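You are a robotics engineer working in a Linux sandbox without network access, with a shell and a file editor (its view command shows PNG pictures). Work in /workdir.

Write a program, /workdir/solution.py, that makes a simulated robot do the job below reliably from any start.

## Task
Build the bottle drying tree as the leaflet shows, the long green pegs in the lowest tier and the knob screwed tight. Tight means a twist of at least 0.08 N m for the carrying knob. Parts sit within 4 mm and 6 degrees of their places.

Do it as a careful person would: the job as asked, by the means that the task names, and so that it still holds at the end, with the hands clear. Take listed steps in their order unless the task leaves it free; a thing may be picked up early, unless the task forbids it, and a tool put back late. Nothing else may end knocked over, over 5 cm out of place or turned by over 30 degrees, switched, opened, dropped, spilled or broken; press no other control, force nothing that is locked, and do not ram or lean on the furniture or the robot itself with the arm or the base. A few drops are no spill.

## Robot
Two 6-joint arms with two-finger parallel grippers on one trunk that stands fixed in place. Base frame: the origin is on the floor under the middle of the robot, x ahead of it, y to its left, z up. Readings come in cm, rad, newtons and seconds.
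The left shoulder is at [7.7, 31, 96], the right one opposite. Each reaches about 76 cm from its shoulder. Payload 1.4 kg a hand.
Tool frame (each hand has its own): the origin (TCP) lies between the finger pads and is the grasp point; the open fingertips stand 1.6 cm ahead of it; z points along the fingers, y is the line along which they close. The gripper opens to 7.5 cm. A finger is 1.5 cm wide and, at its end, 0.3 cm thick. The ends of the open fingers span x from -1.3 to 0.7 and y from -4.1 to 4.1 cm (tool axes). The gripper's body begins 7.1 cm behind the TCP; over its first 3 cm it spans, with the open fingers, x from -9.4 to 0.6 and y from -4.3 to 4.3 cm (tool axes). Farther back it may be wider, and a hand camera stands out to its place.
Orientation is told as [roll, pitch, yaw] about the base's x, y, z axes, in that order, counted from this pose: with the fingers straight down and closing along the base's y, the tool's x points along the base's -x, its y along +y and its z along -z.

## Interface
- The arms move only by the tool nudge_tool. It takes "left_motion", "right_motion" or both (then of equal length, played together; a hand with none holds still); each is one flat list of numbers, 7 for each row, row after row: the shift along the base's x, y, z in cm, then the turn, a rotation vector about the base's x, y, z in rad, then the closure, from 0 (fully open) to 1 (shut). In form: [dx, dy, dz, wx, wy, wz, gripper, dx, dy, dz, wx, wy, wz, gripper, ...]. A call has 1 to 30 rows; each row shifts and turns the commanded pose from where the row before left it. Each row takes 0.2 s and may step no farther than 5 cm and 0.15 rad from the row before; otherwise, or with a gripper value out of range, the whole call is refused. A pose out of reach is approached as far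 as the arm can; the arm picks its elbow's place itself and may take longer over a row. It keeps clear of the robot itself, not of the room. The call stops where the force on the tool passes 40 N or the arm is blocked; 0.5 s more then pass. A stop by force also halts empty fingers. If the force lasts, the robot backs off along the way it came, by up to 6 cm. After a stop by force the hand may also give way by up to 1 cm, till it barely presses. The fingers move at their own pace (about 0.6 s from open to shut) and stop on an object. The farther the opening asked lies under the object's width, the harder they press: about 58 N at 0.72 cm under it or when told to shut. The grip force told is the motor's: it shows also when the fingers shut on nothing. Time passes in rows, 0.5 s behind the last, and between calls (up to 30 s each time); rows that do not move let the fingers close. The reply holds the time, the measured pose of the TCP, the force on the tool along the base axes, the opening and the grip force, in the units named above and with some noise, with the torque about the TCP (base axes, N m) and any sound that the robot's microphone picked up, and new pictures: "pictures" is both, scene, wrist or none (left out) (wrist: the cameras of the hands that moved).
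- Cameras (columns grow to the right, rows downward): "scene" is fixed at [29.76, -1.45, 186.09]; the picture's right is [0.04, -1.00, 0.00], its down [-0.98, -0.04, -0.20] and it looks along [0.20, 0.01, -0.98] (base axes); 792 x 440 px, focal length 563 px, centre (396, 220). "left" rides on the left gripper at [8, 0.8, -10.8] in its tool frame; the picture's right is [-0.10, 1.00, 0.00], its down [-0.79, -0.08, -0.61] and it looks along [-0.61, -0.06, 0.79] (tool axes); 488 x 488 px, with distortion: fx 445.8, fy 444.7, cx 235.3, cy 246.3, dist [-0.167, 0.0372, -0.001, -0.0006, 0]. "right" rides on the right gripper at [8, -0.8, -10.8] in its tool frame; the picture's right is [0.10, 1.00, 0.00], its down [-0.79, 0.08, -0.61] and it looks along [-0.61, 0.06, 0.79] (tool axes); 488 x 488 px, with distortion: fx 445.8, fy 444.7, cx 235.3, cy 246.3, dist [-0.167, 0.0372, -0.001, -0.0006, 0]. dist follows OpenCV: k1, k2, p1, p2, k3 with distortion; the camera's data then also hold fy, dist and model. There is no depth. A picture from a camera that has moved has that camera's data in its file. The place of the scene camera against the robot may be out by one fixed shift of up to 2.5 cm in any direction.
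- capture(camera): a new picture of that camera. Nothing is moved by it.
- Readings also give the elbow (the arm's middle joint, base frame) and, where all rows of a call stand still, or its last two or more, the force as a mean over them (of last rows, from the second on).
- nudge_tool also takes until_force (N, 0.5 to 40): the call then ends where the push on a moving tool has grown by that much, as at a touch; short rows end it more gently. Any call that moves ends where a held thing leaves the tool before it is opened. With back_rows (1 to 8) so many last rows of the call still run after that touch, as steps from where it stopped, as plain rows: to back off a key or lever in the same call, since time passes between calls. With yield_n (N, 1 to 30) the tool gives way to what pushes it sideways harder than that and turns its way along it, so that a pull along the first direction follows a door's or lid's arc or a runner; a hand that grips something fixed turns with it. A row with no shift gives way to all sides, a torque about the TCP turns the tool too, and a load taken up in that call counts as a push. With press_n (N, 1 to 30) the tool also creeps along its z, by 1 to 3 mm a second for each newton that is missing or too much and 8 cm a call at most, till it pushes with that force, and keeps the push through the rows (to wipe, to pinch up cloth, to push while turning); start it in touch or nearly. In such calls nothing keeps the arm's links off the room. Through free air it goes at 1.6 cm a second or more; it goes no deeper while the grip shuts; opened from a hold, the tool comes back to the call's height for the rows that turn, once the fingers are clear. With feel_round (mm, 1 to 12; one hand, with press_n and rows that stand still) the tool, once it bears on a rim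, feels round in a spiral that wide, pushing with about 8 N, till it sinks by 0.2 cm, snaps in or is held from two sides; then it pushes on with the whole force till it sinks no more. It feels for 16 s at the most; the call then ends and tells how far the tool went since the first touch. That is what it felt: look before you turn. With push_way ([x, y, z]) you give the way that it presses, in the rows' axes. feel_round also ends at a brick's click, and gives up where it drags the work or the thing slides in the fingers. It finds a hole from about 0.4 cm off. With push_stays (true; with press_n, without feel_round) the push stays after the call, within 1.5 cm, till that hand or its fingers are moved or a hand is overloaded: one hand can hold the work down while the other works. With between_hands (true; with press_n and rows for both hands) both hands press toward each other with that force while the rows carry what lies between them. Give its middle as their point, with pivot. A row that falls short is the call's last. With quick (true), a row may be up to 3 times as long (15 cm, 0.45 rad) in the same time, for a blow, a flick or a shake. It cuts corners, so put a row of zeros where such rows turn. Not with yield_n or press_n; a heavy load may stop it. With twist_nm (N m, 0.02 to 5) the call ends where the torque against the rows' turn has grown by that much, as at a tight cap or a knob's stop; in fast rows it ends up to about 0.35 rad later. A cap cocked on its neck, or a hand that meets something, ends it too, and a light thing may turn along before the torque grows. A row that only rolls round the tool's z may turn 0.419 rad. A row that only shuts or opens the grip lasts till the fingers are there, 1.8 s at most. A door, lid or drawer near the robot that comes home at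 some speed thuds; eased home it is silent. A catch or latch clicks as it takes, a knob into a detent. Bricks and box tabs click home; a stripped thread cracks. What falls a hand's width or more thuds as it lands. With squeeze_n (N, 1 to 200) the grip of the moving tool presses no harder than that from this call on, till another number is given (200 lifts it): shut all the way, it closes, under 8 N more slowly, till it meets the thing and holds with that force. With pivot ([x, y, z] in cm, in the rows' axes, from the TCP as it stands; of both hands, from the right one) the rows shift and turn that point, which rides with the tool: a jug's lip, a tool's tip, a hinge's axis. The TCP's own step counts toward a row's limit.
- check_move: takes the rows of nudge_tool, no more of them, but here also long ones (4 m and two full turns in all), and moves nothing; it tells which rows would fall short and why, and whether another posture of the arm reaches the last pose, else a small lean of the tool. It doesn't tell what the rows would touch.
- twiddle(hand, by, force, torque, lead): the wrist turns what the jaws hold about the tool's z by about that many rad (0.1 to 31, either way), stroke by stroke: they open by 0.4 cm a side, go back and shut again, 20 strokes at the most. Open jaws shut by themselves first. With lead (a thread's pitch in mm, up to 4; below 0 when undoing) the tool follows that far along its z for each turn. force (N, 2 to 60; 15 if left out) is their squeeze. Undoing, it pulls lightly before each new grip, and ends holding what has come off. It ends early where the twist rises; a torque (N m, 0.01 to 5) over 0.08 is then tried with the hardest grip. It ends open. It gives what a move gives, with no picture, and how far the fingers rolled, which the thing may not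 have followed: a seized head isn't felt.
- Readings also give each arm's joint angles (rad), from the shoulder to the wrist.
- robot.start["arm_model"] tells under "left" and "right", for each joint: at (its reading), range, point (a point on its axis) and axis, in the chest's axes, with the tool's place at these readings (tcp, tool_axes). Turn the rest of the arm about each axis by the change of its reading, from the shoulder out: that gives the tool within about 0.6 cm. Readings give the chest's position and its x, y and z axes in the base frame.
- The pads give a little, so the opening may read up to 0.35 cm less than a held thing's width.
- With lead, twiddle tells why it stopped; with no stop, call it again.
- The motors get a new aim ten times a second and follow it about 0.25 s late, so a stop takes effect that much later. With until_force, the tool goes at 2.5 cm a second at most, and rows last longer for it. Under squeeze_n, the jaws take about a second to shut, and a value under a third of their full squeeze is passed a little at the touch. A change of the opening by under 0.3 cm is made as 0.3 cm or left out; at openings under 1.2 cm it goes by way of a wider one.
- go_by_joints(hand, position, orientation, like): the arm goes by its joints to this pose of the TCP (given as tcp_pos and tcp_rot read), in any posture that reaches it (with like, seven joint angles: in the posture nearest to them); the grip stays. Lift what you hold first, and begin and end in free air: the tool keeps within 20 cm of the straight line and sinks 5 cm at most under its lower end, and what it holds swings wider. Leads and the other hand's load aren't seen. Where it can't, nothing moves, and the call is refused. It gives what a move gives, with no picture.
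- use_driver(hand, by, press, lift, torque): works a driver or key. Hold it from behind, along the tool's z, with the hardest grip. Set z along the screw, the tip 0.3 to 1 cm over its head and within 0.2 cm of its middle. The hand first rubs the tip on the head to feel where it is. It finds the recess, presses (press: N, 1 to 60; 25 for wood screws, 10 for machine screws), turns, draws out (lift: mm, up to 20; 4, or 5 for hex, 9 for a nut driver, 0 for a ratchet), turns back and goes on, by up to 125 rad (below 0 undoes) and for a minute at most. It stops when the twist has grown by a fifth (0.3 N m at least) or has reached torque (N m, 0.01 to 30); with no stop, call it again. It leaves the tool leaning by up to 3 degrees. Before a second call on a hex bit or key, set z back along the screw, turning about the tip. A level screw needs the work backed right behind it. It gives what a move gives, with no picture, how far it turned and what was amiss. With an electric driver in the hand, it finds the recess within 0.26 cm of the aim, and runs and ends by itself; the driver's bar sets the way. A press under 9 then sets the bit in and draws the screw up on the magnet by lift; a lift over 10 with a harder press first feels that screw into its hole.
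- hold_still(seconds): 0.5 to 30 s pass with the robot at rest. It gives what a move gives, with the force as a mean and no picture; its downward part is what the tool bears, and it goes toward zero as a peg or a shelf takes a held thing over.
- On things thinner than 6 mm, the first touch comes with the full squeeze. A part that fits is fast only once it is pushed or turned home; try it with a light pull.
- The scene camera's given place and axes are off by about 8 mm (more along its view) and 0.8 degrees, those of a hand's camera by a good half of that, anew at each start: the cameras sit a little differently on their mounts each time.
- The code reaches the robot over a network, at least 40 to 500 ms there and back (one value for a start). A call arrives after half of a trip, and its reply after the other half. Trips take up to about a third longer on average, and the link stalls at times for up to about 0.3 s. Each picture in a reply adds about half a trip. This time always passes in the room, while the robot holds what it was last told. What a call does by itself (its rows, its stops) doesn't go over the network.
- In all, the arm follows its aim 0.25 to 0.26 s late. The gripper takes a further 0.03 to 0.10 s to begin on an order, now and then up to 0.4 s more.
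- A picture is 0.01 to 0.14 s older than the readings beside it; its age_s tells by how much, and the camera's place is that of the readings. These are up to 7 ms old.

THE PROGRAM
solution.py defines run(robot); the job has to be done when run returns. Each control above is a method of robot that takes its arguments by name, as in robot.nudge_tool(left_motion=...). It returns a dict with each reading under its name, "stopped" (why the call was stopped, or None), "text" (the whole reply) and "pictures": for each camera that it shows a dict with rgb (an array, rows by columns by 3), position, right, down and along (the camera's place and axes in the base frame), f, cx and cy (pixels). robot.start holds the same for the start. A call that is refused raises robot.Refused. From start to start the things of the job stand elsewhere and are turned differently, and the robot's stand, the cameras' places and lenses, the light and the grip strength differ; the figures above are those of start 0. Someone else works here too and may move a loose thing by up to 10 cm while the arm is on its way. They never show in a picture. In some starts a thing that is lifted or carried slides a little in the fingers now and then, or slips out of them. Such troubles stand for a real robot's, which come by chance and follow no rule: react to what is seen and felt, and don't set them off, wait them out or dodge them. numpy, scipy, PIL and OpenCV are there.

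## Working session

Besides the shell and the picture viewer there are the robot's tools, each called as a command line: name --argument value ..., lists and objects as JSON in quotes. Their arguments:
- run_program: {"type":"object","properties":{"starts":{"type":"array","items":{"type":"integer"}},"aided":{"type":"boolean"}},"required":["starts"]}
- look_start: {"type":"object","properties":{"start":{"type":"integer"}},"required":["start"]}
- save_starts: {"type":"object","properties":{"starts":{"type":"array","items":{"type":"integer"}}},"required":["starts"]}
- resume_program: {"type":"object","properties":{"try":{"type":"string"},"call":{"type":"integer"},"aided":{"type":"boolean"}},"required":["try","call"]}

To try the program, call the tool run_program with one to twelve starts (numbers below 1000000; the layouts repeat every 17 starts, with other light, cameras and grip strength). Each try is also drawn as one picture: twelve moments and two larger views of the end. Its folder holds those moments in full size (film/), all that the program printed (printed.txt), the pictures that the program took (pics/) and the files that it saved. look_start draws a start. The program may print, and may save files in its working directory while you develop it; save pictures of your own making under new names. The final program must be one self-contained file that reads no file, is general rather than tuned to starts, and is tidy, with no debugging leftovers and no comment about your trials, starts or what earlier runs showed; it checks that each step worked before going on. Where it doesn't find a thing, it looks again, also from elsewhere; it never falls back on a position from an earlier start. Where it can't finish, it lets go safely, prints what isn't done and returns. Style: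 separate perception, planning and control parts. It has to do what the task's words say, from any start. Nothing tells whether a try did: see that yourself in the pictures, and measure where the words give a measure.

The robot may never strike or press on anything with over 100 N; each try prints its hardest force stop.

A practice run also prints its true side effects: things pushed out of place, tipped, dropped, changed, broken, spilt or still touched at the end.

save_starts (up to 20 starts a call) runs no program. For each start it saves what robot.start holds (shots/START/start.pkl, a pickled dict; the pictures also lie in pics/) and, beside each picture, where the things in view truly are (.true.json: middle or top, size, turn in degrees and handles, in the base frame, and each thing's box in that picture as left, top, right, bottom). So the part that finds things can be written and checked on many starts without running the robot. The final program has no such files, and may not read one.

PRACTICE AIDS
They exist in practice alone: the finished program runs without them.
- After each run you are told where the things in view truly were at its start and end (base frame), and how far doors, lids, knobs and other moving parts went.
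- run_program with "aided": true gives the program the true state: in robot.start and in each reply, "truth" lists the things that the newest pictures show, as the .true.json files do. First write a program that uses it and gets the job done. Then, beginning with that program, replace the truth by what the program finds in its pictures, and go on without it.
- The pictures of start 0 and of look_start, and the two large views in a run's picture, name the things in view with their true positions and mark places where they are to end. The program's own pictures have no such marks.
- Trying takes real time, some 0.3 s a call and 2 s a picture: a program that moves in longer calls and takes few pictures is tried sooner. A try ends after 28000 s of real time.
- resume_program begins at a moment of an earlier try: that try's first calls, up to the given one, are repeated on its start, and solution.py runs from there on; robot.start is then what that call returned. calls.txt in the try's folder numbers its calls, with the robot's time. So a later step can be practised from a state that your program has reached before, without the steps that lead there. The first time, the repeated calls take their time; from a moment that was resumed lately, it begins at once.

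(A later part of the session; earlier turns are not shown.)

```bash
cd /workdir && cat src/d_world.py
```

```text
# =============================================================================
# Perception 1: what is known of the world, kept by a Kalman filter
# =============================================================================

TABLE_HEIGHT, UNKNOWN_FROM, PROUD = 74.0, 70.0, 0.3
TABLE_TOP = block((70.0, 0.0, -2.0), (45.0, 110.0, 2.0))


def spread_of(across, height, tilt, yaw):
    """The variances of a pose in its parent's axes."""
    return np.diag(np.square([across, across, height, tilt, tilt, yaw]))


class Body:
    """A rigid thing whose pose is known, up to some error, relative to its parent."""

    def __init__(self, world, kind, parent, local, spread):
        self.world, self.kind = world, kind
        self.slot = world.enrol(self, 6)
        self.attach(parent, local, spread)

    @property
    def shape(self):
        return SHAPES[self.kind]

    def attach(self, parent, local, spread):
        self.parent, self.local, self.seat = parent, local, None
        cov = self.world.cov
        cov[self.slot], cov[:, self.slot] = 0.0, 0.0
        cov[self.slot, self.slot] = spread

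    def settle(self, parent, seat, spread, height=0.0):
        """Takes the body to sit in a seat of its parent, with variances given in the seat's axes."""
        axes = both(seat[:3, :3])
        self.attach(parent, seat @ shift(EZ * height), axes @ spread @ axes.T)
        self.seat = seat

    def misfit(self):
        """How far the body lies from its seat: shift and turn, in the seat's axes."""
        return gap(inv(self.seat) @ self.local, np.eye(4))

    def way_out(self):
        return EZ if self.seat is None else (self.parent.pose() @ self.seat)[:3, 2]

    def lose(self):
        """Gives up where the body is; its last pose stays as a hint."""
        self.attach(None, self.pose(), 0.0)

    @property
    def placed(self):
        return self is self.world.table or isinstance(self.parent, Arm) or (self.parent is not None and self.parent.placed)

    @contextlib.contextmanager
    def supposed(self, local):
        """Lets the body stand elsewhere for a while, to try how that would be."""
        true, self.local = self.local, local
        try:
            yield
        finally:
            self.local = true

    def middle(self):
        return carry(self.pose(), self.shape.core.mean(0))

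    def loosen(self, spread, pivot=(0.0, 0.0, 0.0)):
        """Allows for an unseen move about a point of the body."""
        arm = lever(-self.local[:3, :3] @ pivot)
        self.world.cov[self.slot, self.slot] += arm @ spread @ arm.T

    def correct(self, step):
        self.local = stepped(self.local, step)

    def pose(self):
        return self.local if self.parent is None else self.parent.pose() @ self.local

    def sensitivity(self):
        """How the pose in the base frame follows from the errors that the filter keeps."""
        out, axes = np.zeros((6, len(self.world.cov))), np.eye(3)
        if self.parent is not None:
            axes = self.parent.pose()[:3, :3]
            out = lever(axes @ self.local[:3, 3]) @ self.parent.sensitivity()
        out[:, self.slot] = both(axes)
        return out

    def rests_on(self, other):
        return self is other or (isinstance(self.parent, Body) and self.parent.rests_on(other))

    def solids(self):
        return self.shape.solids.moved(self.pose())


class Arm:
    """An arm as it truly is: its readings, and the errors that set the links off from them."""

    OFFSET, DRIFT, LASH, FLEX, BASE = slice(0, 6), slice(6, 12), slice(12, 18), slice(18, 21), slice(21, 27)
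    DRIFT_SIZE = np.array([1.5, 2.0, 2.5, 3.0, 3.0, 3.0]) * 1e-3
    DRIFT_RANGE = 0.8

    def __init__(self, world, start, side):
        self.world, self.side, self.chain = world, side, Chain(start, side)
        self.slot = world.enrol(self, 27)
        self.errors = np.zeros(27)
        self.errors[self.FLEX] = [0.001, 0.0015, 0.003]
        sigmas = np.r_[0.02, 0.02, 0.02, 0.07, 0.03, 0.04, self.DRIFT_SIZE, np.full(6, 1e-3), 1e-3, 1.5e-3, 2e-3,
                       2.0, 2.0, 2.0, 0.005, 0.005, 0.002]
        world.cov[self.slot, self.slot] = np.diag(sigmas ** 2)
        self.reading, self.drive, self.opening = None, np.zeros(6), FULL_OPENING
        self.take(start)
        self.mount = inv(self.chain.tool(self.reading)) @ camera_pose(start["pictures"][side])
        self.camera = Body(world, "camera", self, self.mount, spread_of(0.4, 0.5, 0.008, 0.008))
        world.fuse(self.sensitivity(), np.diag([1.5 ** -2] * 3 + [0.0] * 3), np.zeros(6))

    def take(self, reply):
        """Takes in new readings; the finely told place of the tool sharpens the rounded joint angles."""
        q = np.array(reply[self.side + "_joint angles"], float)[REAL_JOINTS]
        told = pose(Rotation.from_euler("xyz", reply[self.side + "_tcp_rot"]).as_matrix() @ FINGERS_DOWN,
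                    reply[self.side + "_tcp_pos"])
        weights = np.array([0.04] * 3 + [0.7] * 3)
        rows = weights[:, None] * self.chain.jacobian(q)
        q += np.linalg.solve(rows.T @ rows + np.eye(6), rows.T @ (weights * gap(told, self.chain.tool(q))))
        self.opening = reply[self.side + "_grip_width"]
        self._moved_to(q)

    def take_camera(self, picture):
        """Takes in the readings that the place of the hand's camera stands for."""
        self._moved_to(self.chain.solve(camera_pose(picture) @ inv(self.mount)))

    def _moved_to(self, q):
        if self.reading is not None and np.linalg.norm(q - self.reading) > 0.003:
            self._fade(np.exp(-np.linalg.norm(q - self.reading) / self.DRIFT_RANGE))
        self.reading, self.terms = q, self.error_terms(q, self.drive)

    def _fade(self, kept):
        index = np.arange(self.slot.start, self.slot.stop)[self.DRIFT]
        cov = self.world.cov
        self.errors[self.DRIFT] *= kept
        cov[index] *= kept
        cov[:, index] *= kept
        cov[index, index] += (1 - kept ** 2) * self.DRIFT_SIZE ** 2

    def error_terms(self, q, drive):
        return np.c_[np.eye(6), np.eye(6), np.diag(drive), np.diag(self.chain.gravity(q))[:, 1:4]]

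    def correct(self, step):
        self.errors += step

    def base(self):
        return stepped(shift(self.chain.root), self.errors[self.BASE]) @ shift(-self.chain.root)

    def posture(self):
        return self.reading + self.terms @ self.errors[:21]

    def reading_for(self, posture, drive):
        return posture - self.error_terms(posture, drive) @ self.errors[:21]

    def solve(self, tool):
        return self.chain.solve(inv(self.base()) @ tool)

    def tool(self, posture):
        return self.base() @ self.chain.tool(posture)

    def pose(self):
        return self.tool(self.posture())

    def jacobian(self, posture):
        return both(self.base()[:3, :3]) @ self.chain.jacobian(posture)

    def sensitivity(self):
        out = np.zeros((6, len(self.world.cov)))
        out[:, self.slot] = np.c_[self.jacobian(self.posture()) @ self.terms,
                                  lever(self.pose()[:3, 3] - self.chain.root)]
        return out

    def hand_solids(self, opening):
        finger = FINGER_SOLIDS.moved(shift(EY * opening / 2))
        return finger + finger.moved(MIRROR) + PALM_SOLIDS

    def solids(self, with_camera=True):
        links = self.base() @ np.array(self.chain.links(self.posture()))
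        solids = self.hand_solids(self.opening).moved(links[5])
        for link, shape in LINK_SOLIDS.items():
            solids += shape.moved(links[link])
        return solids + block(-1.5 * EZ, (1.4, 1.4, 1.4)).moved(self.camera.pose()) if with_camera else solids


def camera_pose(picture):
    return pose(orthonormal(np.c_[picture["right"], picture["down"], picture["along"]]), picture["position"])


class World:
    """The arms, the cameras and the parts, with one covariance for all their errors."""

    def __init__(self, start):
        self.members, self.cov, self.kit, self.area = [], np.zeros((0, 0)), [], None
        self.arms = {side: Arm(self, start, side) for side in SIDES}
        self.scene_camera = Body(self, "camera", None, camera_pose(start["pictures"]["scene"]),
                                 spread_of(1.5, 1.8, 0.012, 0.012))
        self.table = Body(self, "table", None, shift(EZ * TABLE_HEIGHT), spread_of(0.0, 0.7, 0.0005, 0.0))
        self.dish = self.add("bare dish")
        for kind in ("rack", "rack", "bare tier", "bare tier", "bare tier", "knob"):
            part = self.add(kind)
            for hole in RACK_SEATS if kind == "rack" else ():
                self.add("peg").settle(part, hole, spread_of(0.04, 0.02, 0.01, 0.0))

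    def enrol(self, member, size):
        self.members.append(member)
        self.cov = np.pad(self.cov, (0, size))
        return slice(len(self.cov) - size, len(self.cov))

    def add(self, kind):
        self.kit.append(Body(self, kind, None, np.eye(4), 0.0))
        return self.kit[-1]

    @property
    def parts(self):
        """The parts whose places are known."""
        return [part for part in self.kit if part.placed]

    def lost(self):
        return [part for part in self.kit if part.parent is None]

    def of_kind(self, *kinds):
        return [part for part in self.parts if part.kind in kinds]

    def on(self, holder):
        return [part for part in self.kit if part.parent is holder]

    def seated_on(self, holder):
        return [part for part in self.on(holder) if part.seat is not None]

    def tree(self, holder=None):
        """The dish and what is seated on it, each part after its holder."""
        holder = holder or self.dish
        return [holder] + [each for part in self.seated_on(holder) for each in self.tree(part)]

    def tiers(self):
        return [part for part in self.tree() if "tier" in part.kind]

    def free_seats(self, holder):
        """The empty holes of a rack or sockets of a tier."""
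        taken = [part.seat[:3, 3] for part in self.seated_on(holder)]
        return [seat for seat in (RACK_SEATS if holder.kind == "rack" else PEG_SEATS)
                if all(np.linalg.norm(place - seat[:3, 3]) > 1.0 for place in taken)]

    def strays(self):
        """The parts that are out of place: fallen over, in the dish, out of their racks, or stuck short of their seats."""
        loose = [part for part in self.parts if part.seat is None and not isinstance(part.parent, Arm)
                 and (part.parent is self.dish or part.local[2, 2] < 0.99 or part.kind in PEG_LENGTHS)]
        return loose + [part for part in self.parts if part.seat is not None and part.kind != "knob"
                        and part.misfit()[2] > PROUD and not self.seated_on(part)]

    def under(self, part):
        """What a part rests on, from the table up."""
        return self.under(part.parent) + [part.parent] if part.parent in self.kit else []

    def held_by(self, arm):
        return next(iter(self.on(arm)), None)

    def furniture(self):
        """The table, and the room that other things may take: beyond the kit, or where it isn't known."""
        beyond = max([part.middle()[0] + 8.0 for part in self.on(self.table)] + [UNKNOWN_FROM])
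        solids = TABLE_TOP + block((beyond + 20.0, 0.0, 0.0), (20.0, 110.0, 28.0))
        if not self.dish.placed and self.tiers():
            solids += block((60.0, 0.0, 0.0), (28.0, 30.0, 8.0 + COLUMN_HEIGHT * len(self.tiers())))
        if self.area is None or any(part.kind not in PEG_LENGTHS for part in self.lost()):
            solids += block((68.0, 0.0, 7.0), (36.0, 60.0, 7.0))
        return solids.moved(self.table.pose())

    def solids(self, without=()):
        return sum((part.solids() for part in self.parts if part not in without), Solids())

    def relation(self, frame, body):
        """The body's pose in another's frame, how it follows from the filter's errors, and its variances."""
        here, there = frame.pose(), body.pose()
        rows = both(here[:3, :3].T) @ (body.sensitivity() - lever(there[:3, 3] - here[:3, 3]) @ frame.sensitivity())
        return inv(here) @ there, rows, rows @ self.cov @ rows.T

    def fuse(self, rows, information, pull):
        """Takes in a measurement of rows @ errors, given as its information and information times value."""
        shared = self.cov @ rows.T
        gain = shared @ np.linalg.inv(np.eye(len(rows)) + information @ rows @ shared)
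        step = gain @ pull
        self.cov -= gain @ information @ shared.T
        self.cov = (self.cov + self.cov.T) / 2
        for member in self.members:
            member.correct(step[member.slot])
```

```bash
cd /workdir && cat src/e_vision.py
```

```text
# =============================================================================
# Perception 2: finding and measuring parts in a picture
# =============================================================================

def ramp(value, low, high):
    return np.clip((value - low) / (high - low), 0, 1).astype(np.float32)


def direction_bins(normals):
    return np.round(np.arctan2(normals[:, 1], normals[:, 0]) * 8 / np.pi).astype(int) % 8


class View:
    """One picture, freed of distortion."""

    BORDER = 24

    def __init__(self, picture):
        rgb, self.focal = np.asarray(picture["rgb"], np.uint8), picture["f"]
        self.centre = np.array([picture["cx"], picture["cy"]]) - 0.5
        self.valid = np.ones(rgb.shape[:2], np.float32)
        if "dist" in picture:
            lens = np.array([[self.focal, 0, self.centre[0]], [0, picture["fy"], self.centre[1]], [0, 0, 1]])
            self.centre = self.centre + self.BORDER
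            ideal = np.array([[self.focal, 0, self.centre[0]], [0, self.focal, self.centre[1]], [0, 0, 1]])
            size = (rgb.shape[1] + 2 * self.BORDER, rgb.shape[0] + 2 * self.BORDER)
            maps = cv2.initUndistortRectifyMap(lens, np.array(picture["dist"], float), None, ideal, size, cv2.CV_32F)
            self.valid = cv2.remap(self.valid, *maps, cv2.INTER_NEAREST)
            rgb = cv2.remap(rgb, *maps, cv2.INTER_CUBIC, borderMode=cv2.BORDER_REPLICATE)
        self.valid = cv2.erode(self.valid, np.ones((5, 5)), borderValue=0)
        self.rgb = rgb
        self.smooth = cv2.GaussianBlur(rgb.astype(np.float32), (0, 0), 0.7)
        self.slopes = [cv2.Sobel(self.smooth, cv2.CV_32F, *order) / 8 for order in ((1, 0), (0, 1))]
        self._colours, self._ridges = {}, None

    def project(self, points):
        return self.focal * points[..., :2] / np.maximum(points[..., 2:], 0.5) + self.centre

    def flow(self, points, origin):
        """How the pictures of points move (n x 2 x 6) with a step of their body about its origin."""
        rays = np.concatenate([np.broadcast_to(np.eye(2), (len(points), 2, 2)),
                               -points[:, :2, None] / points[:, 2:, None]], 2) * self.focal / points[:, 2:, None]
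        return np.concatenate([rays, cross((points - origin)[:, None], rays)], 2)

    @staticmethod
    def sample(image, pixels):
        grid = np.asarray(pixels, np.float32).reshape(len(pixels), -1, 2)
        return cv2.remap(image, grid, None, cv2.INTER_LINEAR).reshape(pixels.shape[:-1] + image.shape[2:])

    def shows(self, points):
        return (points[:, 2] > 2.0) & (self.sample(self.valid, self.project(points)) > 0.99)

    def colour(self, name):
        """How much each pixel has the named colour, from 0 to 1."""
        if not self._colours:
            some = self.smooth[::4, ::4].reshape(-1, 3) + 6
            greys = np.r_[some[some.min(1) > 0.62 * some.max(1)], np.ones((1, 3))]
            cast = np.median(greys / greys.mean(1, keepdims=True), 0).astype(np.float32)
            r, g, b = np.moveaxis(self.smooth / cast, 2, 0)
            top = np.maximum(np.maximum(r, g), b) + 6
            red, pale = (r - np.maximum(g, b)) / top, ramp(np.minimum(np.minimum(r, g), b) / top, 0.6, 0.78)
            around = cv2.medianBlur(cv2.resize(self.rgb.max(2), None, fx=0.125, fy=0.125), 21)
            light = top / np.maximum(cv2.resize(around, top.shape[::-1]) + 6.0, 0.7 * np.percentile(top[::4, ::4], 70))
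            self._colours = {"red": ramp(red, 0.27, 0.47),
                             "green": ramp((g - (r + 2 * b) / 3) / top, 0.14, 0.26) * ramp((g - r) / top, 0.05, 0.13),
                             "wood": ramp((g - b) / (g + 6), 0.065, 0.115) * ramp(red, 0.36, 0.26) * ramp(red, -0.14, -0.08),
                             "black": ramp(light, 0.8, 0.62) * ramp(red, 0.3, 0.15) * ramp(g - b, 22, 12),
                             "white": pale * ramp(light, 0.5, 1.3)}
        return self._colours[name]

    def ridges(self, blur):
        """For eight directions, how much of an edge lies across that direction near each pixel."""
        if self._ridges is None:
            dx, dy = self.slopes
            xx, xy, yy = ((u * v).sum(2) for u, v in ((dx, dx), (dx, dy), (dy, dy)))
            doubled = np.arange(8) * np.pi / 4
            self._ridges = [np.maximum((xx - yy) * np.cos(a) + 2 * xy * np.sin(a), 0).astype(np.float32) / (xx + yy + 20)
                            for a in doubled.tolist()]
        size = 2 * int(blur / 2) + 1
        return np.array([cv2.blur(cv2.dilate(ridge, np.ones((size, size))), (size + 2, size + 2))
                         for ridge in self._ridges])

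    def edges(self, pixels, normals, sigma):
        """For each pixel, the distance along its normal to the likeliest edge, and that edge's strength."""
        steps = np.arange(-np.ceil(2.5 * sigma), np.ceil(2.5 * sigma) + 0.1, 0.5)
        slope = 0
        for aside in (-1.2, 0.0, 1.2):
            line = (pixels + aside * normals[:, ::-1] * [1, -1])[:, None] + steps[:, None] * normals[:, None]
            slope = slope + sum(self.sample(self.slopes[k], line) * normals[:, k, None, None] for k in (0, 1)) / 3
        size = np.linalg.norm(slope, axis=2)
        inner = size[:, 1:-1]
        peak = (inner >= size[:, :-2]) & (inner > size[:, 2:]) & (inner > 2.0)
        merit = peak * np.minimum(inner, 14) * np.exp(-0.5 * (steps[1:-1] / sigma) ** 2)
        row, best = np.arange(len(pixels)), merit.argmax(1) + 1
        before, at, after = size[row, best - 1], size[row, best], size[row, best + 1]
        fine = 0.25 * np.clip((before - after) / np.minimum(before - 2 * at + after, -1e-6), -1, 1)
        return steps[best] + fine, at * (merit.max(1) > 0)


class Outline:
    """The edges of a shape that a view would show at a pose (in the camera's frame)."""

    def __init__(self, view, shape, frame, blockers):
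        eye = inv(frame)[:3, 3]
        points, tangents = shape.outline(eye)
        facing = ~shape.solids.hide(points, eye)
        self.view, self.whole = view, max(facing.sum(), 1)
        keep = facing & self._clear(carry(frame, points), blockers)
        self.points, self.tangents = points[keep], tangents[keep]
        self.core = shape.core[self._clear(carry(frame, shape.core), blockers)] if len(shape.core) else shape.core

    def _clear(self, points, blockers):
        return self.view.shows(points) & ~blockers.hide(points, np.zeros(3), -0.03)

    def at(self, frame):
        """Pixels, normals, and the pixels' flow with a step of the shape."""
        points = carry(frame, self.points)
        pixels = self.view.project(points)
        along = unit(self.view.project(points + 0.01 * self.tangents @ frame[:3, :3].T) - pixels)
        return pixels, along[:, ::-1] * [1, -1], self.view.flow(points, frame[:3, 3])

    def agreement(self, frame):
        """The share of the outline that lies on edges of the picture."""
        if not len(self.points):
            return 0.0
        offsets, strengths = self.view.edges(*self.at(frame)[:2], 1.0)
        return float(np.mean(np.minimum(strengths / 4, 1) * ramp(np.abs(offsets), 1.4, 0.6)))

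    def tint(self, frame, colour):
        if not len(self.core):
            return 1.0
        return float(self.view.sample(self.view.colour(colour), self.view.project(carry(frame, self.core))).mean())


class Fit:
    """A shape fitted to a view, beginning from an expected pose and that pose's variances."""

    FEWEST_POINTS = 16

    def __init__(self, view, shape, expected, spread, blockers):
        self.view, self.shape, self.expected, self.blockers = view, shape, expected, blockers
        self.spread = spread + spread_of(0.02, 0.02, 0.001, 0.001)
        self.frame, self.quality, self.tint, self.surprise = expected, 0.0, 0.0, 0.0
        self.outline = Outline(view, shape, expected, blockers)
        self.share = len(self.outline.points) / self.outline.whole
        if len(self.outline.points) < self.FEWEST_POINTS:
            self.share = 0.0
            return
        results = [self._refine(frame) for frame in self._search()]
        _, self.quality, self.tint, self.surprise, self.frame, self.outline = max(results, key=lambda result: result[0])

    @property
    def sound(self):
        return self.share > 0.15 and self.quality > 0.45 and self.tint > 0.3 and self.surprise < 40

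    def _search(self):
        """Poses to start from: the expected one, and the best of ever closer random draws."""
        pixels, normals, flow = self.outline.at(self.expected)
        root = np.linalg.cholesky(self.spread)
        doubt = np.sqrt(np.mean(np.sum(np.einsum("ni,nij->nj", normals, flow @ root) ** 2, 1)))
        if doubt < 1.0:
            return [self.expected]
        thin = slice(None, None, len(pixels) // 220 + 1)
        pixels, normals, flow = pixels[thin], normals[thin], flow[thin] @ root
        bins = direction_bins(normals)
        core = carry(self.expected, self.outline.core)
        core_pixels, core_flow = self.view.project(core), self.view.flow(core, self.expected[:3, 3]) @ root
        limit = np.array(self.view.valid.shape[::-1]) - 1
        random, best, scale = np.random.default_rng(0), np.zeros((1, 6)), 1.4
        while scale * doubt > 0.7:
            draws = np.r_[best, best[random.integers(len(best), size=1500)] + scale * random.normal(size=(1500, 6))]
            u, v = np.moveaxis(np.clip(pixels + np.tensordot(draws, flow, (1, 2)) + 0.5, 0, limit).astype(int), 2, 0)
            merit = self.view.ridges(scale * doubt / 3)[bins, v, u].mean(1) - 0.004 * (draws ** 2).sum(1)
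            if len(core):
                merit += 0.5 * self.view.sample(self.view.colour(self.shape.colour),
                                                core_pixels + np.tensordot(draws, core_flow, (1, 2))).mean(1)
            best, scale = draws[np.argsort(-merit)[:12]], 0.4 * scale
        return [self.expected] + [stepped(self.expected, root @ draw) for draw in best[:7:6]]

    def _normal_equations(self, outline, frame, sigma):
        pixels, normals, flow = outline.at(frame)
        offsets, strengths = self.view.edges(pixels, normals, sigma)
        return np.einsum("ni,nij->nj", normals, flow), offsets, np.minimum(strengths / 8, 1)

    def _refine(self, frame):
        prior, outline = np.linalg.inv(self.spread), self.outline
        for sigma in (3.0, 2.2, 1.6, 1.2, 1.0, 1.0):
            if sigma in (3.0, 1.6):
                outline = Outline(self.view, self.shape, frame, self.blockers)
            if len(outline.points) < self.FEWEST_POINTS:
                return -np.inf, 0.0, 0.0, 0.0, frame, outline
            rows, offsets, strengths = self._normal_equations(outline, frame, sigma)
            step, home = np.zeros(6), gap(self.expected, frame)
            for _ in range(3):
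                weights = strengths / (sigma ** 2 + (offsets - rows @ step) ** 2 / 0.36)
                step = np.linalg.solve(rows.T @ (rows * weights[:, None]) + prior,
                                       rows.T @ (weights * offsets) + prior @ home)
            frame = stepped(frame, step)
        away = gap(frame, self.expected)
        quality, tint, surprise = outline.agreement(frame), outline.tint(frame, self.shape.colour), away @ prior @ away
        return quality + 0.3 * tint - 0.003 * surprise, quality, tint, surprise, frame, outline

    def sureness(self, on_its_colour):
        """How surely it is the thing itself that was fitted: about 1.6 for a clear view of it."""
        tint = self.tint if len(self.outline.core) else 0.0
        return self.quality + 0.3 * tint + 0.5 * (self.quality if on_its_colour else self.contrast()) - 0.01 * self.surprise

    def contrast(self):
        """How little of the shape's colour there is just outside of it."""
        points = carry(self.frame, self.outline.points)
        across = 0.5 * unit(cross(points, self.outline.tangents @ self.frame[:3, :3].T))
        around = np.r_[points + across, points - across]
        around = around[~self.shape.solids.moved(self.frame).hide(2 * around, np.zeros(3), -0.3) & self.view.shows(around)]
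        return 1 - self.view.sample(self.view.colour(self.shape.colour), self.view.project(around)).mean() if len(around) else 0.0

    def measurement(self):
        """What the picture tells of the step from the expected pose: information, and information times value."""
        rows, offsets, strengths = self._normal_equations(self.outline, self.frame, 1.0)
        weights = strengths / (1 + offsets ** 2 / 0.36)
        information = rows.T @ (rows * weights[:, None])
        pull = information @ gap(self.frame, self.expected) + rows.T @ (weights * offsets)
        middle = carry(self.frame, self.outline.points).mean(0)
        pixel, sight = np.linalg.norm(middle) / self.view.focal, unit(middle)
        blurred = 0.35 * pixel / self.shape.girth
        extent = max(self.shape.girth, np.ptp(self.outline.points, axis=0).max())
        floor = np.eye(6) * np.repeat([(0.3 * pixel) ** 2, (0.7 * pixel / extent) ** 2], 3)
        floor[:3, :3] += np.outer(sight, sight) * (blurred * np.linalg.norm(middle)) ** 2
        arm = lever(self.frame[:3, 3] - middle)
        softened = np.linalg.inv(np.eye(6) + information @ (arm @ floor @ arm.T + 0.01 * self.spread))
        return softened @ information, softened @ pull


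class Scan:
    """Tries a shape at all places on the table in a view. The camera and all solids are given in the table's frame."""

    STEP, TILE = 0.8, 12.0
    PLACES = np.mgrid[26:98:STEP, -64:64:STEP, 0:1].reshape(3, -1).T
    DISTANCES = np.hypot(PLACES[:, 0], np.maximum(np.abs(PLACES[:, 1]) - 30, 0))

    def __init__(self, view, camera, shape):
        self.view, self.inward, self.eye, self.shape = view, inv(camera), camera[:3, 3], shape
        self.colour = view.colour(shape.colour)
        distance = np.clip(self.eye[2] / max(-camera[2, 2], 0.1), 25.0, np.linalg.norm(self.eye - [55.0, 0.0, 0.0]) + 25.0)
        self.step_size = self.STEP * view.focal / distance

    def pixels(self, points):
        return self.view.project(carry(self.inward, points))

    def open_places(self, height, reach, blockers, alike):
        """Where a thing's middle at this height would be in sight, near its colour, and not mistakable for a known part."""
        middles = self.PLACES[self.DISTANCES < reach] + height * EZ
        near = cv2.blur(self.colour, (int(2 * self.step_size) + 1,) * 2)
        middles = middles[self.view.shows(carry(self.inward, middles)) & (self.view.sample(near, self.pixels(middles)) > 0.3)]
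        behind = self.eye + (middles - self.eye) * self.eye[2] / (self.eye[2] - height)
        return middles[~blockers.hide(middles, self.eye) & ~alike.hide(behind, self.eye, -0.3)] * [1, 1, 0]

    def candidates(self, stances, places):
        """The poses at which the shape best meets its colour and the picture's edges: a few of each tile, the best first."""
        ridges, found = self.view.ridges(0.7 * self.step_size), []
        limit = np.array(self.colour.shape[::-1]) - 1
        tiles = (places[:, :2] // self.TILE) @ [1000, 1]
        for tile in np.unique(tiles):
            here, best = places[tiles == tile], []
            for stance in stances:
                tint = self.view.sample(self.colour, self.pixels(here[:, None] + carry(stance, self.shape.core))).mean(1)
                if tint.max() < 0.55:
                    continue
                spots, tint = here[tint >= 0.55], tint[tint >= 0.55]
                frame = shift(spots.mean(0)) @ stance
                outline = Outline(self.view, self.shape, self.inward @ frame, Solids())
                if len(outline.points) < Fit.FEWEST_POINTS:
                    continue
                thin = slice(None, None, len(outline.points) // 120 + 1)
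                bins = direction_bins(outline.at(self.inward @ frame)[1][thin])
                pixels = self.pixels(spots[:, None] + carry(stance, outline.points[thin]))
                u, v = np.moveaxis(np.clip(pixels + 0.5, 0, limit).astype(int), 2, 0)
                merit = ridges[bins, v, u].mean(1) + 0.5 * tint
                best.append((merit.max(), shift(spots[merit.argmax()]) @ stance))
            found += sorted(best, key=lambda each: -each[0])[:3]
        return [frame for _, frame in sorted(found, key=lambda each: -each[0])]


class Sight:
    """A picture with the camera that took it. It is good until something moves."""

    def __init__(self, world, camera, picture):
        self.world, self.camera, self.view = world, camera, View(picture)
        self.fits = {}

    def blockers(self, frame, without=()):
        """Everything that may hide a part, in the given frame."""
        solids = self.world.solids(without)
        for arm in self.world.arms.values():
            solids += arm.solids(with_camera=arm.camera is not self.camera)
        return solids.moved(inv(frame))

    def fit(self, part, sighted=False):
        """`sighted` says that the part's pose has come from this picture, and so is right across the line of sight."""
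        expected, _, spread = self.world.relation(self.camera, part)
        if sighted:
            middle = carry(expected, part.shape.core.mean(0))
            rows = skew(unit(middle)) @ lever(middle - expected[:3, 3])[:3] / Scan.STEP
            spread = np.linalg.solve(np.eye(6) + spread @ rows.T @ rows, spread)
        return Fit(self.view, part.shape, expected, spread, self.blockers(self.camera.pose(), [part]))

    def measure(self, part, sighted=False):
        """Fits the part and, if it is seen where it may be, takes that in. Tells whether it was."""
        fit = self.fits[part] = self.fit(part, sighted)
        if fit.sound:
            self.world.fuse(self.world.relation(self.camera, part)[1], *fit.measurement())
        return fit.sound

    def sees(self, part):
        """Like measure, but takes no part in twice."""
        return self.fits[part].sound if part in self.fits else self.measure(part)

    def misses(self, part):
        """Whether the part should have been in plain view, but was not found there."""
        return not self.sees(part) and self.fits[part].share > 0.45

    def agreements(self, part, kind, places):
        """How well a detail of the given kind would lie on the picture's edges at places on a measured part."""
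        frames = self.fits[part].frame @ np.array(places)
        blockers = self.blockers(self.camera.pose(), [part]) + part.shape.solids.moved(self.fits[part].frame @ shift(-0.1 * EZ))
        outlines = [Outline(self.view, SHAPES[kind], frame, blockers) for frame in frames]
        return np.array([outline.agreement(frame) * len(outline.points) / outline.whole
                         for outline, frame in zip(outlines, frames)])

    def search(self, shape, stances, reach):
        """Poses on the table at which the picture seems to show such a shape beside the known parts, the likeliest first."""
        world, table = self.world, self.world.table.pose()
        alike = world.solids([part for part in world.parts if part.shape.colour != shape.colour or part is world.dish])
        scan, height = Scan(self.view, inv(table) @ self.camera.pose(), shape), carry(stances[0], shape.core)[:, 2].mean()
        return scan.candidates(stances, scan.open_places(height, reach, self.blockers(table), alike.moved(inv(table))))[:9]


def choose_place(sights, body, places, parts):
    """Moves the body to another of its possible places if the given parts fit the pictures clearly better there."""

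    def merit(place):
        with body.supposed(place):
            fits = [sight.fit(part) for sight in sights for part in parts]
        return np.average([0.0] + [fit.quality * fit.tint - 0.02 * fit.surprise for fit in fits],
                          weights=[0.1 * len(parts)] + [fit.share for fit in fits])

    present = merit(body.local)
    if present < 0.55:
        merits = [merit(place) for place in places]
        if max(merits) > max(present + 0.05, 0.25):
            body.local = places[np.argmax(merits)]


def measure_tree(sights, angles=np.arange(-7, 8) * QUARTER / 15):
    """Measures the dish and what marks its turn, trying the given turns from where it is taken to stand."""
    world = sights[0].world
    dish, marks = world.dish, [part for part in world.tree() if "tier" in part.kind or part.kind == "green"]
    for sight in sights:
        sight.sees(dish)
    if marks:
        dish.loosen(spread_of(0.0, 0.0, 0.0, 0.05))
        choose_place(sights, dish, [dish.local @ spin(EZ * angle) for angle in angles], marks)
    for part in marks:
        for sight in sights:
            sight.sees(part)
```

```bash
cd /workdir && cat src/f_stock.py src/h_control.py
```

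```text
# =============================================================================
# Perception 3: taking stock of the kit
# =============================================================================

Stances = collections.namedtuple("Stances", "poses spread reach least_share")


def standing(symmetry, count):
    return Stances(spins(2 * np.pi / symmetry, count), spread_of(4.0, 0.01, 0.002, 0.15 if count > 1 else 0.001), 92.0, 0.6)


def fallen(kind, tilt):
    return Stances(spins(2 * np.pi, 24 if tilt < 180 else 1) @ tipped(kind, tilt), spread_of(4.0, 0.7, 0.12, 0.15), 92.0, 0.4)


def level(kind, height):
    return Stances(spins(np.pi, 24) @ shift(height * EZ) @ tipped(kind, 90), spread_of(4.0, 1.5, 0.15, 0.1), 77.0, 0.4)


def on_end(height):
    return Stances(shift(height * EZ)[None], spread_of(4.0, 0.2, 0.01, 0.001), 77.0, 0.4)


STANCES = {"bare dish": [standing(1, 1)], "dish": [standing(1, 1)], "rack": [standing(2, 15)], "bare tier": [standing(4, 6)],
           "tier": [standing(4, 6), fallen("tier", 116), fallen("tier", 58)],
           "top tier": [standing(4, 6), fallen("top tier", 116), fallen("top tier", 58)],
           "knob": [standing(1, 1), fallen("knob", 180), fallen("knob", 90), fallen("knob", 62)],
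           **{kind: [level(kind, 0.9), level(kind, RACK_HEIGHT), on_end(0.0), on_end(RACK_HEIGHT)] for kind in PEG_LENGTHS}}
PLUG_TURNS = np.arange(30) * QUARTER / 30
SURE = 1.3


class Stock:
    """Finds the parts, and gathers from close views what tells them apart."""

    def __init__(self, world):
        self.world, self.evidence, self.overseen = world, {}, set()
        self.finds, self.mistakes = {}, []

    def survey(self, sight):
        """Measures all the known parts but the pegs; the big ones first."""
        if self.world.dish.placed:
            measure_tree([sight])
        for part in sorted(self.world.parts, key=lambda part: -part.shape.girth):
            if part.kind not in ("peg", *PEG_LENGTHS):
                sight.sees(part)

    def check(self, sight):
        """Measures what stands on the table in the scene camera's picture, and gives up what has gone from its place in it."""
        for part in sorted(self.world.on(self.world.table), key=lambda part: -part.shape.girth):
            if part.kind not in PEG_LENGTHS and sight.sees(part):
                self.overseen.add(part)
            elif part in self.overseen and sight.misses(part):
                self.overseen.remove(part)
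                part.lose()

    # ----- finding -----

    def gather(self, sight):
        """Searches a picture for the parts whose places are not known. What it finds is still to be confirmed."""
        absent = set()
        for part in self.world.lost():
            if part.kind == "dish" and not self.world.tiers():
                part.kind = "bare dish"
                del self.evidence[part]
            if part.kind not in absent and not self._find(sight, part):
                absent.add(part.kind)

    def _find(self, sight, part):
        last, hint, best = part.local, part.middle(), (SURE, None)
        for put, sighted, least_share, rarity in list(self._guesses(sight, part)):
            put()
            doubt = 0.5 + 0.7 * np.sqrt(self.world.cov[part.slot, part.slot][2, 2])
            fit = self._can_lie(part, part.pose(), doubt) and sight.fit(part, sighted)
            if fit and fit.sound and fit.share > least_share and self._can_lie(part, sight.camera.pose() @ fit.frame, 1.6):
                mistaken = sum(np.linalg.norm(part.middle() - place) < 2.5 for kind, place in self.mistakes if kind == part.kind)
                remote = max(np.linalg.norm(part.middle() - hint) - 25.0, 0.0) if self.world.area else 0.0
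                merit = self.sureness(fit, part) - 0.03 * rarity - 0.15 * mistaken - 0.002 * remote
                best = max(best, (merit, put, sighted), key=lambda guess: guess[0])
        if best[1] is None:
            part.attach(None, last, 0.0)
            return False
        best[1]()
        _log("ADOPT", DEV["calls"], _name(part), round(best[0], 2), part.middle(), part.pose()[:3, 2], part.seat is not None)
        sight.measure(part, best[2])
        self.finds[part] = part.middle()
        return True

    def _can_lie(self, part, frame, doubt):
        """Whether a part that has got loose could lie at the pose: on something, and inside of nothing."""
        world = self.world
        if part.seat is not None or not world.area:
            return True
        others = world.solids([each for each in world.parts if each.rests_on(part)]) + TABLE_TOP.moved(world.table.pose())
        core, balls = carry(frame, part.shape.core), part.shape.solids.moved(frame).balls()
        return (np.percentile(others.clearance(core, np.zeros(1)), 20) > 0.4 - 0.7 * doubt
                and others.clearance(balls[:, :3], balls[:, 3]).min() < 0.4 + doubt)

    def _guesses(self, sight, part):
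        """Where a lost part may be: what puts it there, whether that came from the picture, how much must be in sight,
        and how rare such a stance is."""
        world = self.world
        for holder, seat in self._open_seats(part):
            yield functools.partial(part.settle, holder, seat, spread_of(0.05, 0.6, 0.06, 0.03), 0.4), False, 0.3, 0
        for rarity, stances in enumerate(STANCES[part.kind][:None if world.area else 1]):
            for frame in sight.search(part.shape, stances.poses, stances.reach):
                if part.kind == "dish":
                    frame = frame @ spin(EZ * heading(part.local))
                elif part.kind == "rack" and abs(wrap(heading(frame) - heading(part.local))) > QUARTER:
                    frame = frame @ spin(EZ * np.pi)
                yield functools.partial(self._lay, part, frame, stances.spread), True, stances.least_share, rarity

    def _open_seats(self, part):
        world = self.world
        tiers = world.tiers() if world.dish.placed else []
        if part.kind in PEG_LENGTHS:
            holders = world.of_kind("rack") + (tiers[:1] if part.kind == "green" else tiers[1:])
            return [(holder, seat) for holder in holders for seat in world.free_seats(holder)]
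        if world.dish.placed and part.kind == STACK[len(tiers)]:
            return [(tiers[-1], TIER_SEAT) if tiers else (world.dish, DISH_SEAT)]
        return []

    def _lay(self, part, frame, spread):
        """Takes a part to rest at a pose on the table, or in the dish if that is there."""
        world, holder, middle = self.world, self.world.table, part.shape.core.mean(0)
        if world.area and part is not world.dish and world.dish.placed:
            if np.linalg.norm((carry(frame, middle) - world.dish.local[:3, 3])[:2]) < DISH_RADIUS - 1.0:
                holder, frame = world.dish, shift(DISH_FLOOR * EZ) @ inv(world.dish.local) @ frame
        part.attach(holder, frame, 0.0)
        part.loosen(spread, middle)

    def sureness(self, fit, part):
        return fit.sureness(part.shape.colour == "red" and part.parent in self.world.kit)

    def confirms(self, sight, part):
        if not sight.sees(part) or part not in self.finds:
            return sight.sees(part)
        return self.sureness(sight.fits[part], part) > SURE - 0.15 and self._can_lie(part, part.pose(), 0.2)

    def reject(self, part):
        """Gives up a part that is not what, or not where, it was taken to be."""
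        self.mistakes.append((part.kind, self.finds.pop(part, part.middle())))
        if part.kind.startswith("bare") or not self.world.area:
            for each in [part, *self.world.on(part)]:
                self.evidence.pop(each, None)
        part.lose()

    # ----- telling apart -----

    def note(self, sight):
        """Adds up the signs of the plug's turn on the dish, of plug or stud on a tier, and of the pegs' colours."""
        for part, fit in sight.fits.items():
            weight = min(1.0, 30 / np.linalg.norm(fit.frame[:3, 3])) ** 2
            if fit.sound and part.kind == "bare dish":
                self._add(part, weight * sight.agreements(part, "plug", [DISH_SEAT @ spin(EZ * a) for a in PLUG_TURNS]))
            elif fit.sound and part.kind == "bare tier":
                self._add(part, weight * np.r_[[sight.agreements(part, kind, [TIER_SEAT])[0] for kind in ("stud", "plug")]])
            elif fit.sound and part.kind == "rack":
                for peg in self.world.on(part):
                    points = carry(fit.frame @ peg.local, SHAPES["green"].core[6:])
                    shown = sight.view.shows(points)
                    green = sight.view.sample(sight.view.colour("green"), sight.view.project(points))
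                    self._add(peg, np.array([(green * shown).sum(), shown.sum()]))

    def _add(self, part, signs):
        self.evidence[part] = self.evidence.get(part, 0) + signs

    def conclude(self):
        """Names the parts by the signs, once all have been seen."""
        world, evidence = self.world, self.evidence
        for dish in world.of_kind("bare dish"):
            dish.kind, dish.local = "dish", dish.local @ spin(EZ * wrap(PLUG_TURNS[evidence[dish].argmax()], QUARTER))
            dish.loosen(spread_of(0.0, 0.0, 0.0, 0.05))
        if world.area:
            return
        tiers = sorted(world.of_kind("bare tier"), key=lambda tier: evidence[tier][0] / (evidence[tier].sum() + 1e-9))
        for tier, kind in zip(tiers, STACK):
            tier.kind = kind
        pegs = sorted(world.of_kind("peg"), key=lambda peg: -evidence[peg][0] / (evidence[peg][1] + 1e-9))
        for rank, peg in enumerate(pegs):
            peg.kind = "green" if rank < 4 else "white"
        places = np.array([part.local[:2, 3] for part in world.on(world.table)])
        world.area = places.min(0), places.max(0)


# =============================================================================
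# Control 1: moving soft joints exactly, in spite of their friction
# =============================================================================

FULL_SQUEEZE = 200


class Trouble(Exception):
    """A step that did not work out, and the parts that may not be where they were taken to be."""

    def __init__(self, message, *parts):
        super().__init__(message)
        self.parts = parts


def eased(rows):
    """Shares of a way that takes about so many rows, gentle at both ends."""
    shares = np.linspace(0, 1, int(1.15 * rows) + 3)[1:]
    return 0.5 * shares + 0.25 * (1 - np.cos(np.pi * shares))


class Friction:
    """How far the aim of each joint has to lead the joint for it to move: a bias, and a band to either side."""

    def __init__(self, chain):
        self.chain = chain
        self.state = np.zeros((6, 2))
        self.cov = np.tile(np.diag([0.005, 0.003]) ** 2, (6, 1, 1))

    def band(self, q):
        load = np.abs(self.chain.gravity(q))
        usual = np.array([5.0, 3.0, 3.0, 6.0, 10.0, 9.0]) + np.array([0.0, 1.1, 1.4, 4.0, 5.0, 0.0]) * load
        return np.maximum(usual * 1e-3 + self.state[:, 1], 0.001)

    def lead(self, q, ways):
        return self.state[:, 0] + ways * self.band(q)

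    def learn(self, q, lead, ways, travel):
        """Takes in the leads at which the joints that were driven have come to rest."""
        self.cov += np.diag([0.003, 0.0015]) ** 2 * min(travel, 1.5)
        surprise = np.clip(lead - self.lead(q, ways), -0.012, 0.012)
        for k in np.flatnonzero(ways):
            row = np.array([1.0, ways[k]])
            gain = self.cov[k] @ row / (row @ self.cov[k] @ row + 0.003 ** 2)
            self.state[k] += gain * surprise[k]
            self.cov[k] -= np.outer(gain, row @ self.cov[k])


class Hand:
    """Drives one arm along true postures."""

    ROW_SHIFT, ROW_TURN, CALL_ROWS = 4.5, 0.14, 30
    ASTRAY = np.repeat([2.0, 0.07], 3)

    def __init__(self, rig, arm):
        self.rig, self.arm, self.side = rig, arm, arm.side
        self.aim = arm.chain.tool(arm.reading)
        self.friction = Friction(arm.chain)
        self.closure, self.squeeze, self.unsure = 0.0, FULL_SQUEEZE, False
        self.grips, self.deliveries = None, 0

    def lead(self):
        return self.arm.chain.solve(self.aim) - self.arm.reading

    def play(self, aims, **options):
        """Sends the aim through the given poses."""
        rows, here = [], self.aim
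        for aim in aims:
            step = gap(aim, here)
            count = int(max(np.linalg.norm(step[:3]) / self.ROW_SHIFT, np.linalg.norm(step[3:]) / self.ROW_TURN)) + 1
            rows += [step / count] * count
            here = aim
        for first in range(0, len(rows), self.CALL_ROWS):
            batch = rows[first:first + self.CALL_ROWS]
            motion = [float(value) for row in batch for value in (*row, self.closure)]
            reply = self.rig.call("nudge_tool", **{self.side + "_motion": motion}, **options)
            if reply["stopped"] or "out of reach" in reply["text"]:
                self.aim, self.unsure = self.arm.chain.tool(self.arm.reading), not reply["stopped"]
                raise Trouble(f"the {self.side} arm didn't get there: {reply['stopped'] or 'out of reach'}")
            for row in batch:
                self.aim = stepped(self.aim, row)

    def follow(self, postures, free=True):
        """Goes through postures that lie a row apart. `free` says that nothing is touched, so friction can be learnt."""
        arm = self.arm
        start, here, lead, drive = arm.reading, arm.posture(), self.lead(), arm.drive
        aims, runs = [], np.zeros(6)
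        for posture in postures:
            ways = np.sign(posture - here) * (np.abs(posture - here) > 2e-5)
            turning = np.abs(np.where(ways != 0, self.friction.lead(here, ways), lead) - lead) > 0.008
            if turning.any() and np.abs(posture - here) @ JOINT_REACH < 3.0:
                aims.append(arm.reading_for(here, drive) + np.where(turning, self.friction.lead(here, 0.8 * ways), lead))
            runs = np.where(ways * runs < 0, 0.0, runs) + posture - here
            drive = np.where(ways != 0, ways, drive)
            lead = np.where(ways != 0, self.friction.lead(posture, ways), lead)
            aims.append(arm.reading_for(posture, drive) + lead)
            here = posture
        arm.drive = drive
        self.play(arm.chain.tool(np.array(aims + aims[-1:])))
        ways = np.sign(runs) * (np.abs(runs) > 0.015)
        usual = np.where(ways != 0, self.friction.lead(arm.reading, ways), self.lead())
        _lead(self, ways, usual, free)
        if free and (self.unsure or np.linalg.norm(gap(self.aim, arm.chain.tool(arm.reading + usual)) / self.ASTRAY) > 1):
            self.aim, self.unsure = arm.chain.tool(arm.reading + usual), not ways.all()
        elif free:
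            self.friction.learn(arm.reading, self.lead(), ways, np.linalg.norm(arm.reading - start))

    def travel(self, route, pace=4.0):
        """Goes straight in the joints from posture to posture."""
        postures, here = [], self.arm.posture()
        for there in route:
            shares = eased(np.linalg.norm((there - here) * JOINT_REACH) / pace)
            postures += [here + share * (there - here) for share in shares] + [there]
            here = there
        self.follow(postures[:-1])

    def glide(self, goal, pace=1.0, free=True):
        """Takes the tool straight to the goal."""
        start = self.arm.pose()
        step = gap(goal, start)
        shares = eased(max(np.linalg.norm(step[:3]), 15 * np.linalg.norm(step[3:])) / pace)
        self.follow(self.arm.solve(np.array([stepped(start, step * share) for share in shares])), free)

    def run_up(self, start, goal):
        """Comes to the goal from a start close by, with every joint under way, which repeats better than a small step."""
        first, last = self.arm.solve(start), self.arm.solve(goal)
        more = np.sign(last - first) * np.maximum(self.friction.band(last) - np.abs(last - first), 0)
        left = np.array([1.0, 1.0, 1.0, 0.75, 0.52, 0.33, 0.18, 0.08, 0.02, 0.0])[:, None]
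        self.follow(last + left * (first - last) - left ** 3 * more, free=False)

    def open_to(self, opening, squeeze=FULL_SQUEEZE):
        """Sets the fingers and returns the width at which they have come to rest."""
        self.closure = float(np.clip(1 - opening / FULL_OPENING, 0, 1))
        options = {"squeeze_n": squeeze} if opening == 0 and squeeze != self.squeeze else {}
        self.squeeze = options.get("squeeze_n", self.squeeze)
        self.play([self.aim] * 3, **options)
        return self.arm.opening

    def holds_fast(self):
        """Whether the fingers stand as wide as the stretch that they were shut on."""
        return -0.5 < self.arm.opening - self.grips.width < 0.3

    def twist(self):
        """The torque about the upright that the tool bears, in N m."""
        return self.rig.reply[self.side + "_ft_torque"][2]


class Rig:
    """The robot's controls and cameras, with every reading passed on to the world."""

    def __init__(self, robot, world):
        self.robot, self.world, self.reply = robot, world, robot.start
        self.hands = {side: Hand(self, arm) for side, arm in world.arms.items()}

    def _ask(self, control, **arguments):
        try:
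            return getattr(self.robot, control)(**arguments)
        except self.robot.Refused as refusal:
            raise Trouble(f"{control} was refused: {refusal}") from refusal

    def call(self, control, **arguments):
        self.reply = self._ask(control, **arguments)
        for arm in self.world.arms.values():
            arm.take(self.reply)
        return self.reply

    def sight(self, name):
        picture = self._ask("capture", camera=name)["pictures"][name]
        if name == "scene":
            return Sight(self.world, self.world.scene_camera, picture)
        self.world.arms[name].take_camera(picture)
        return Sight(self.world, self.world.arms[name].camera, picture)
```

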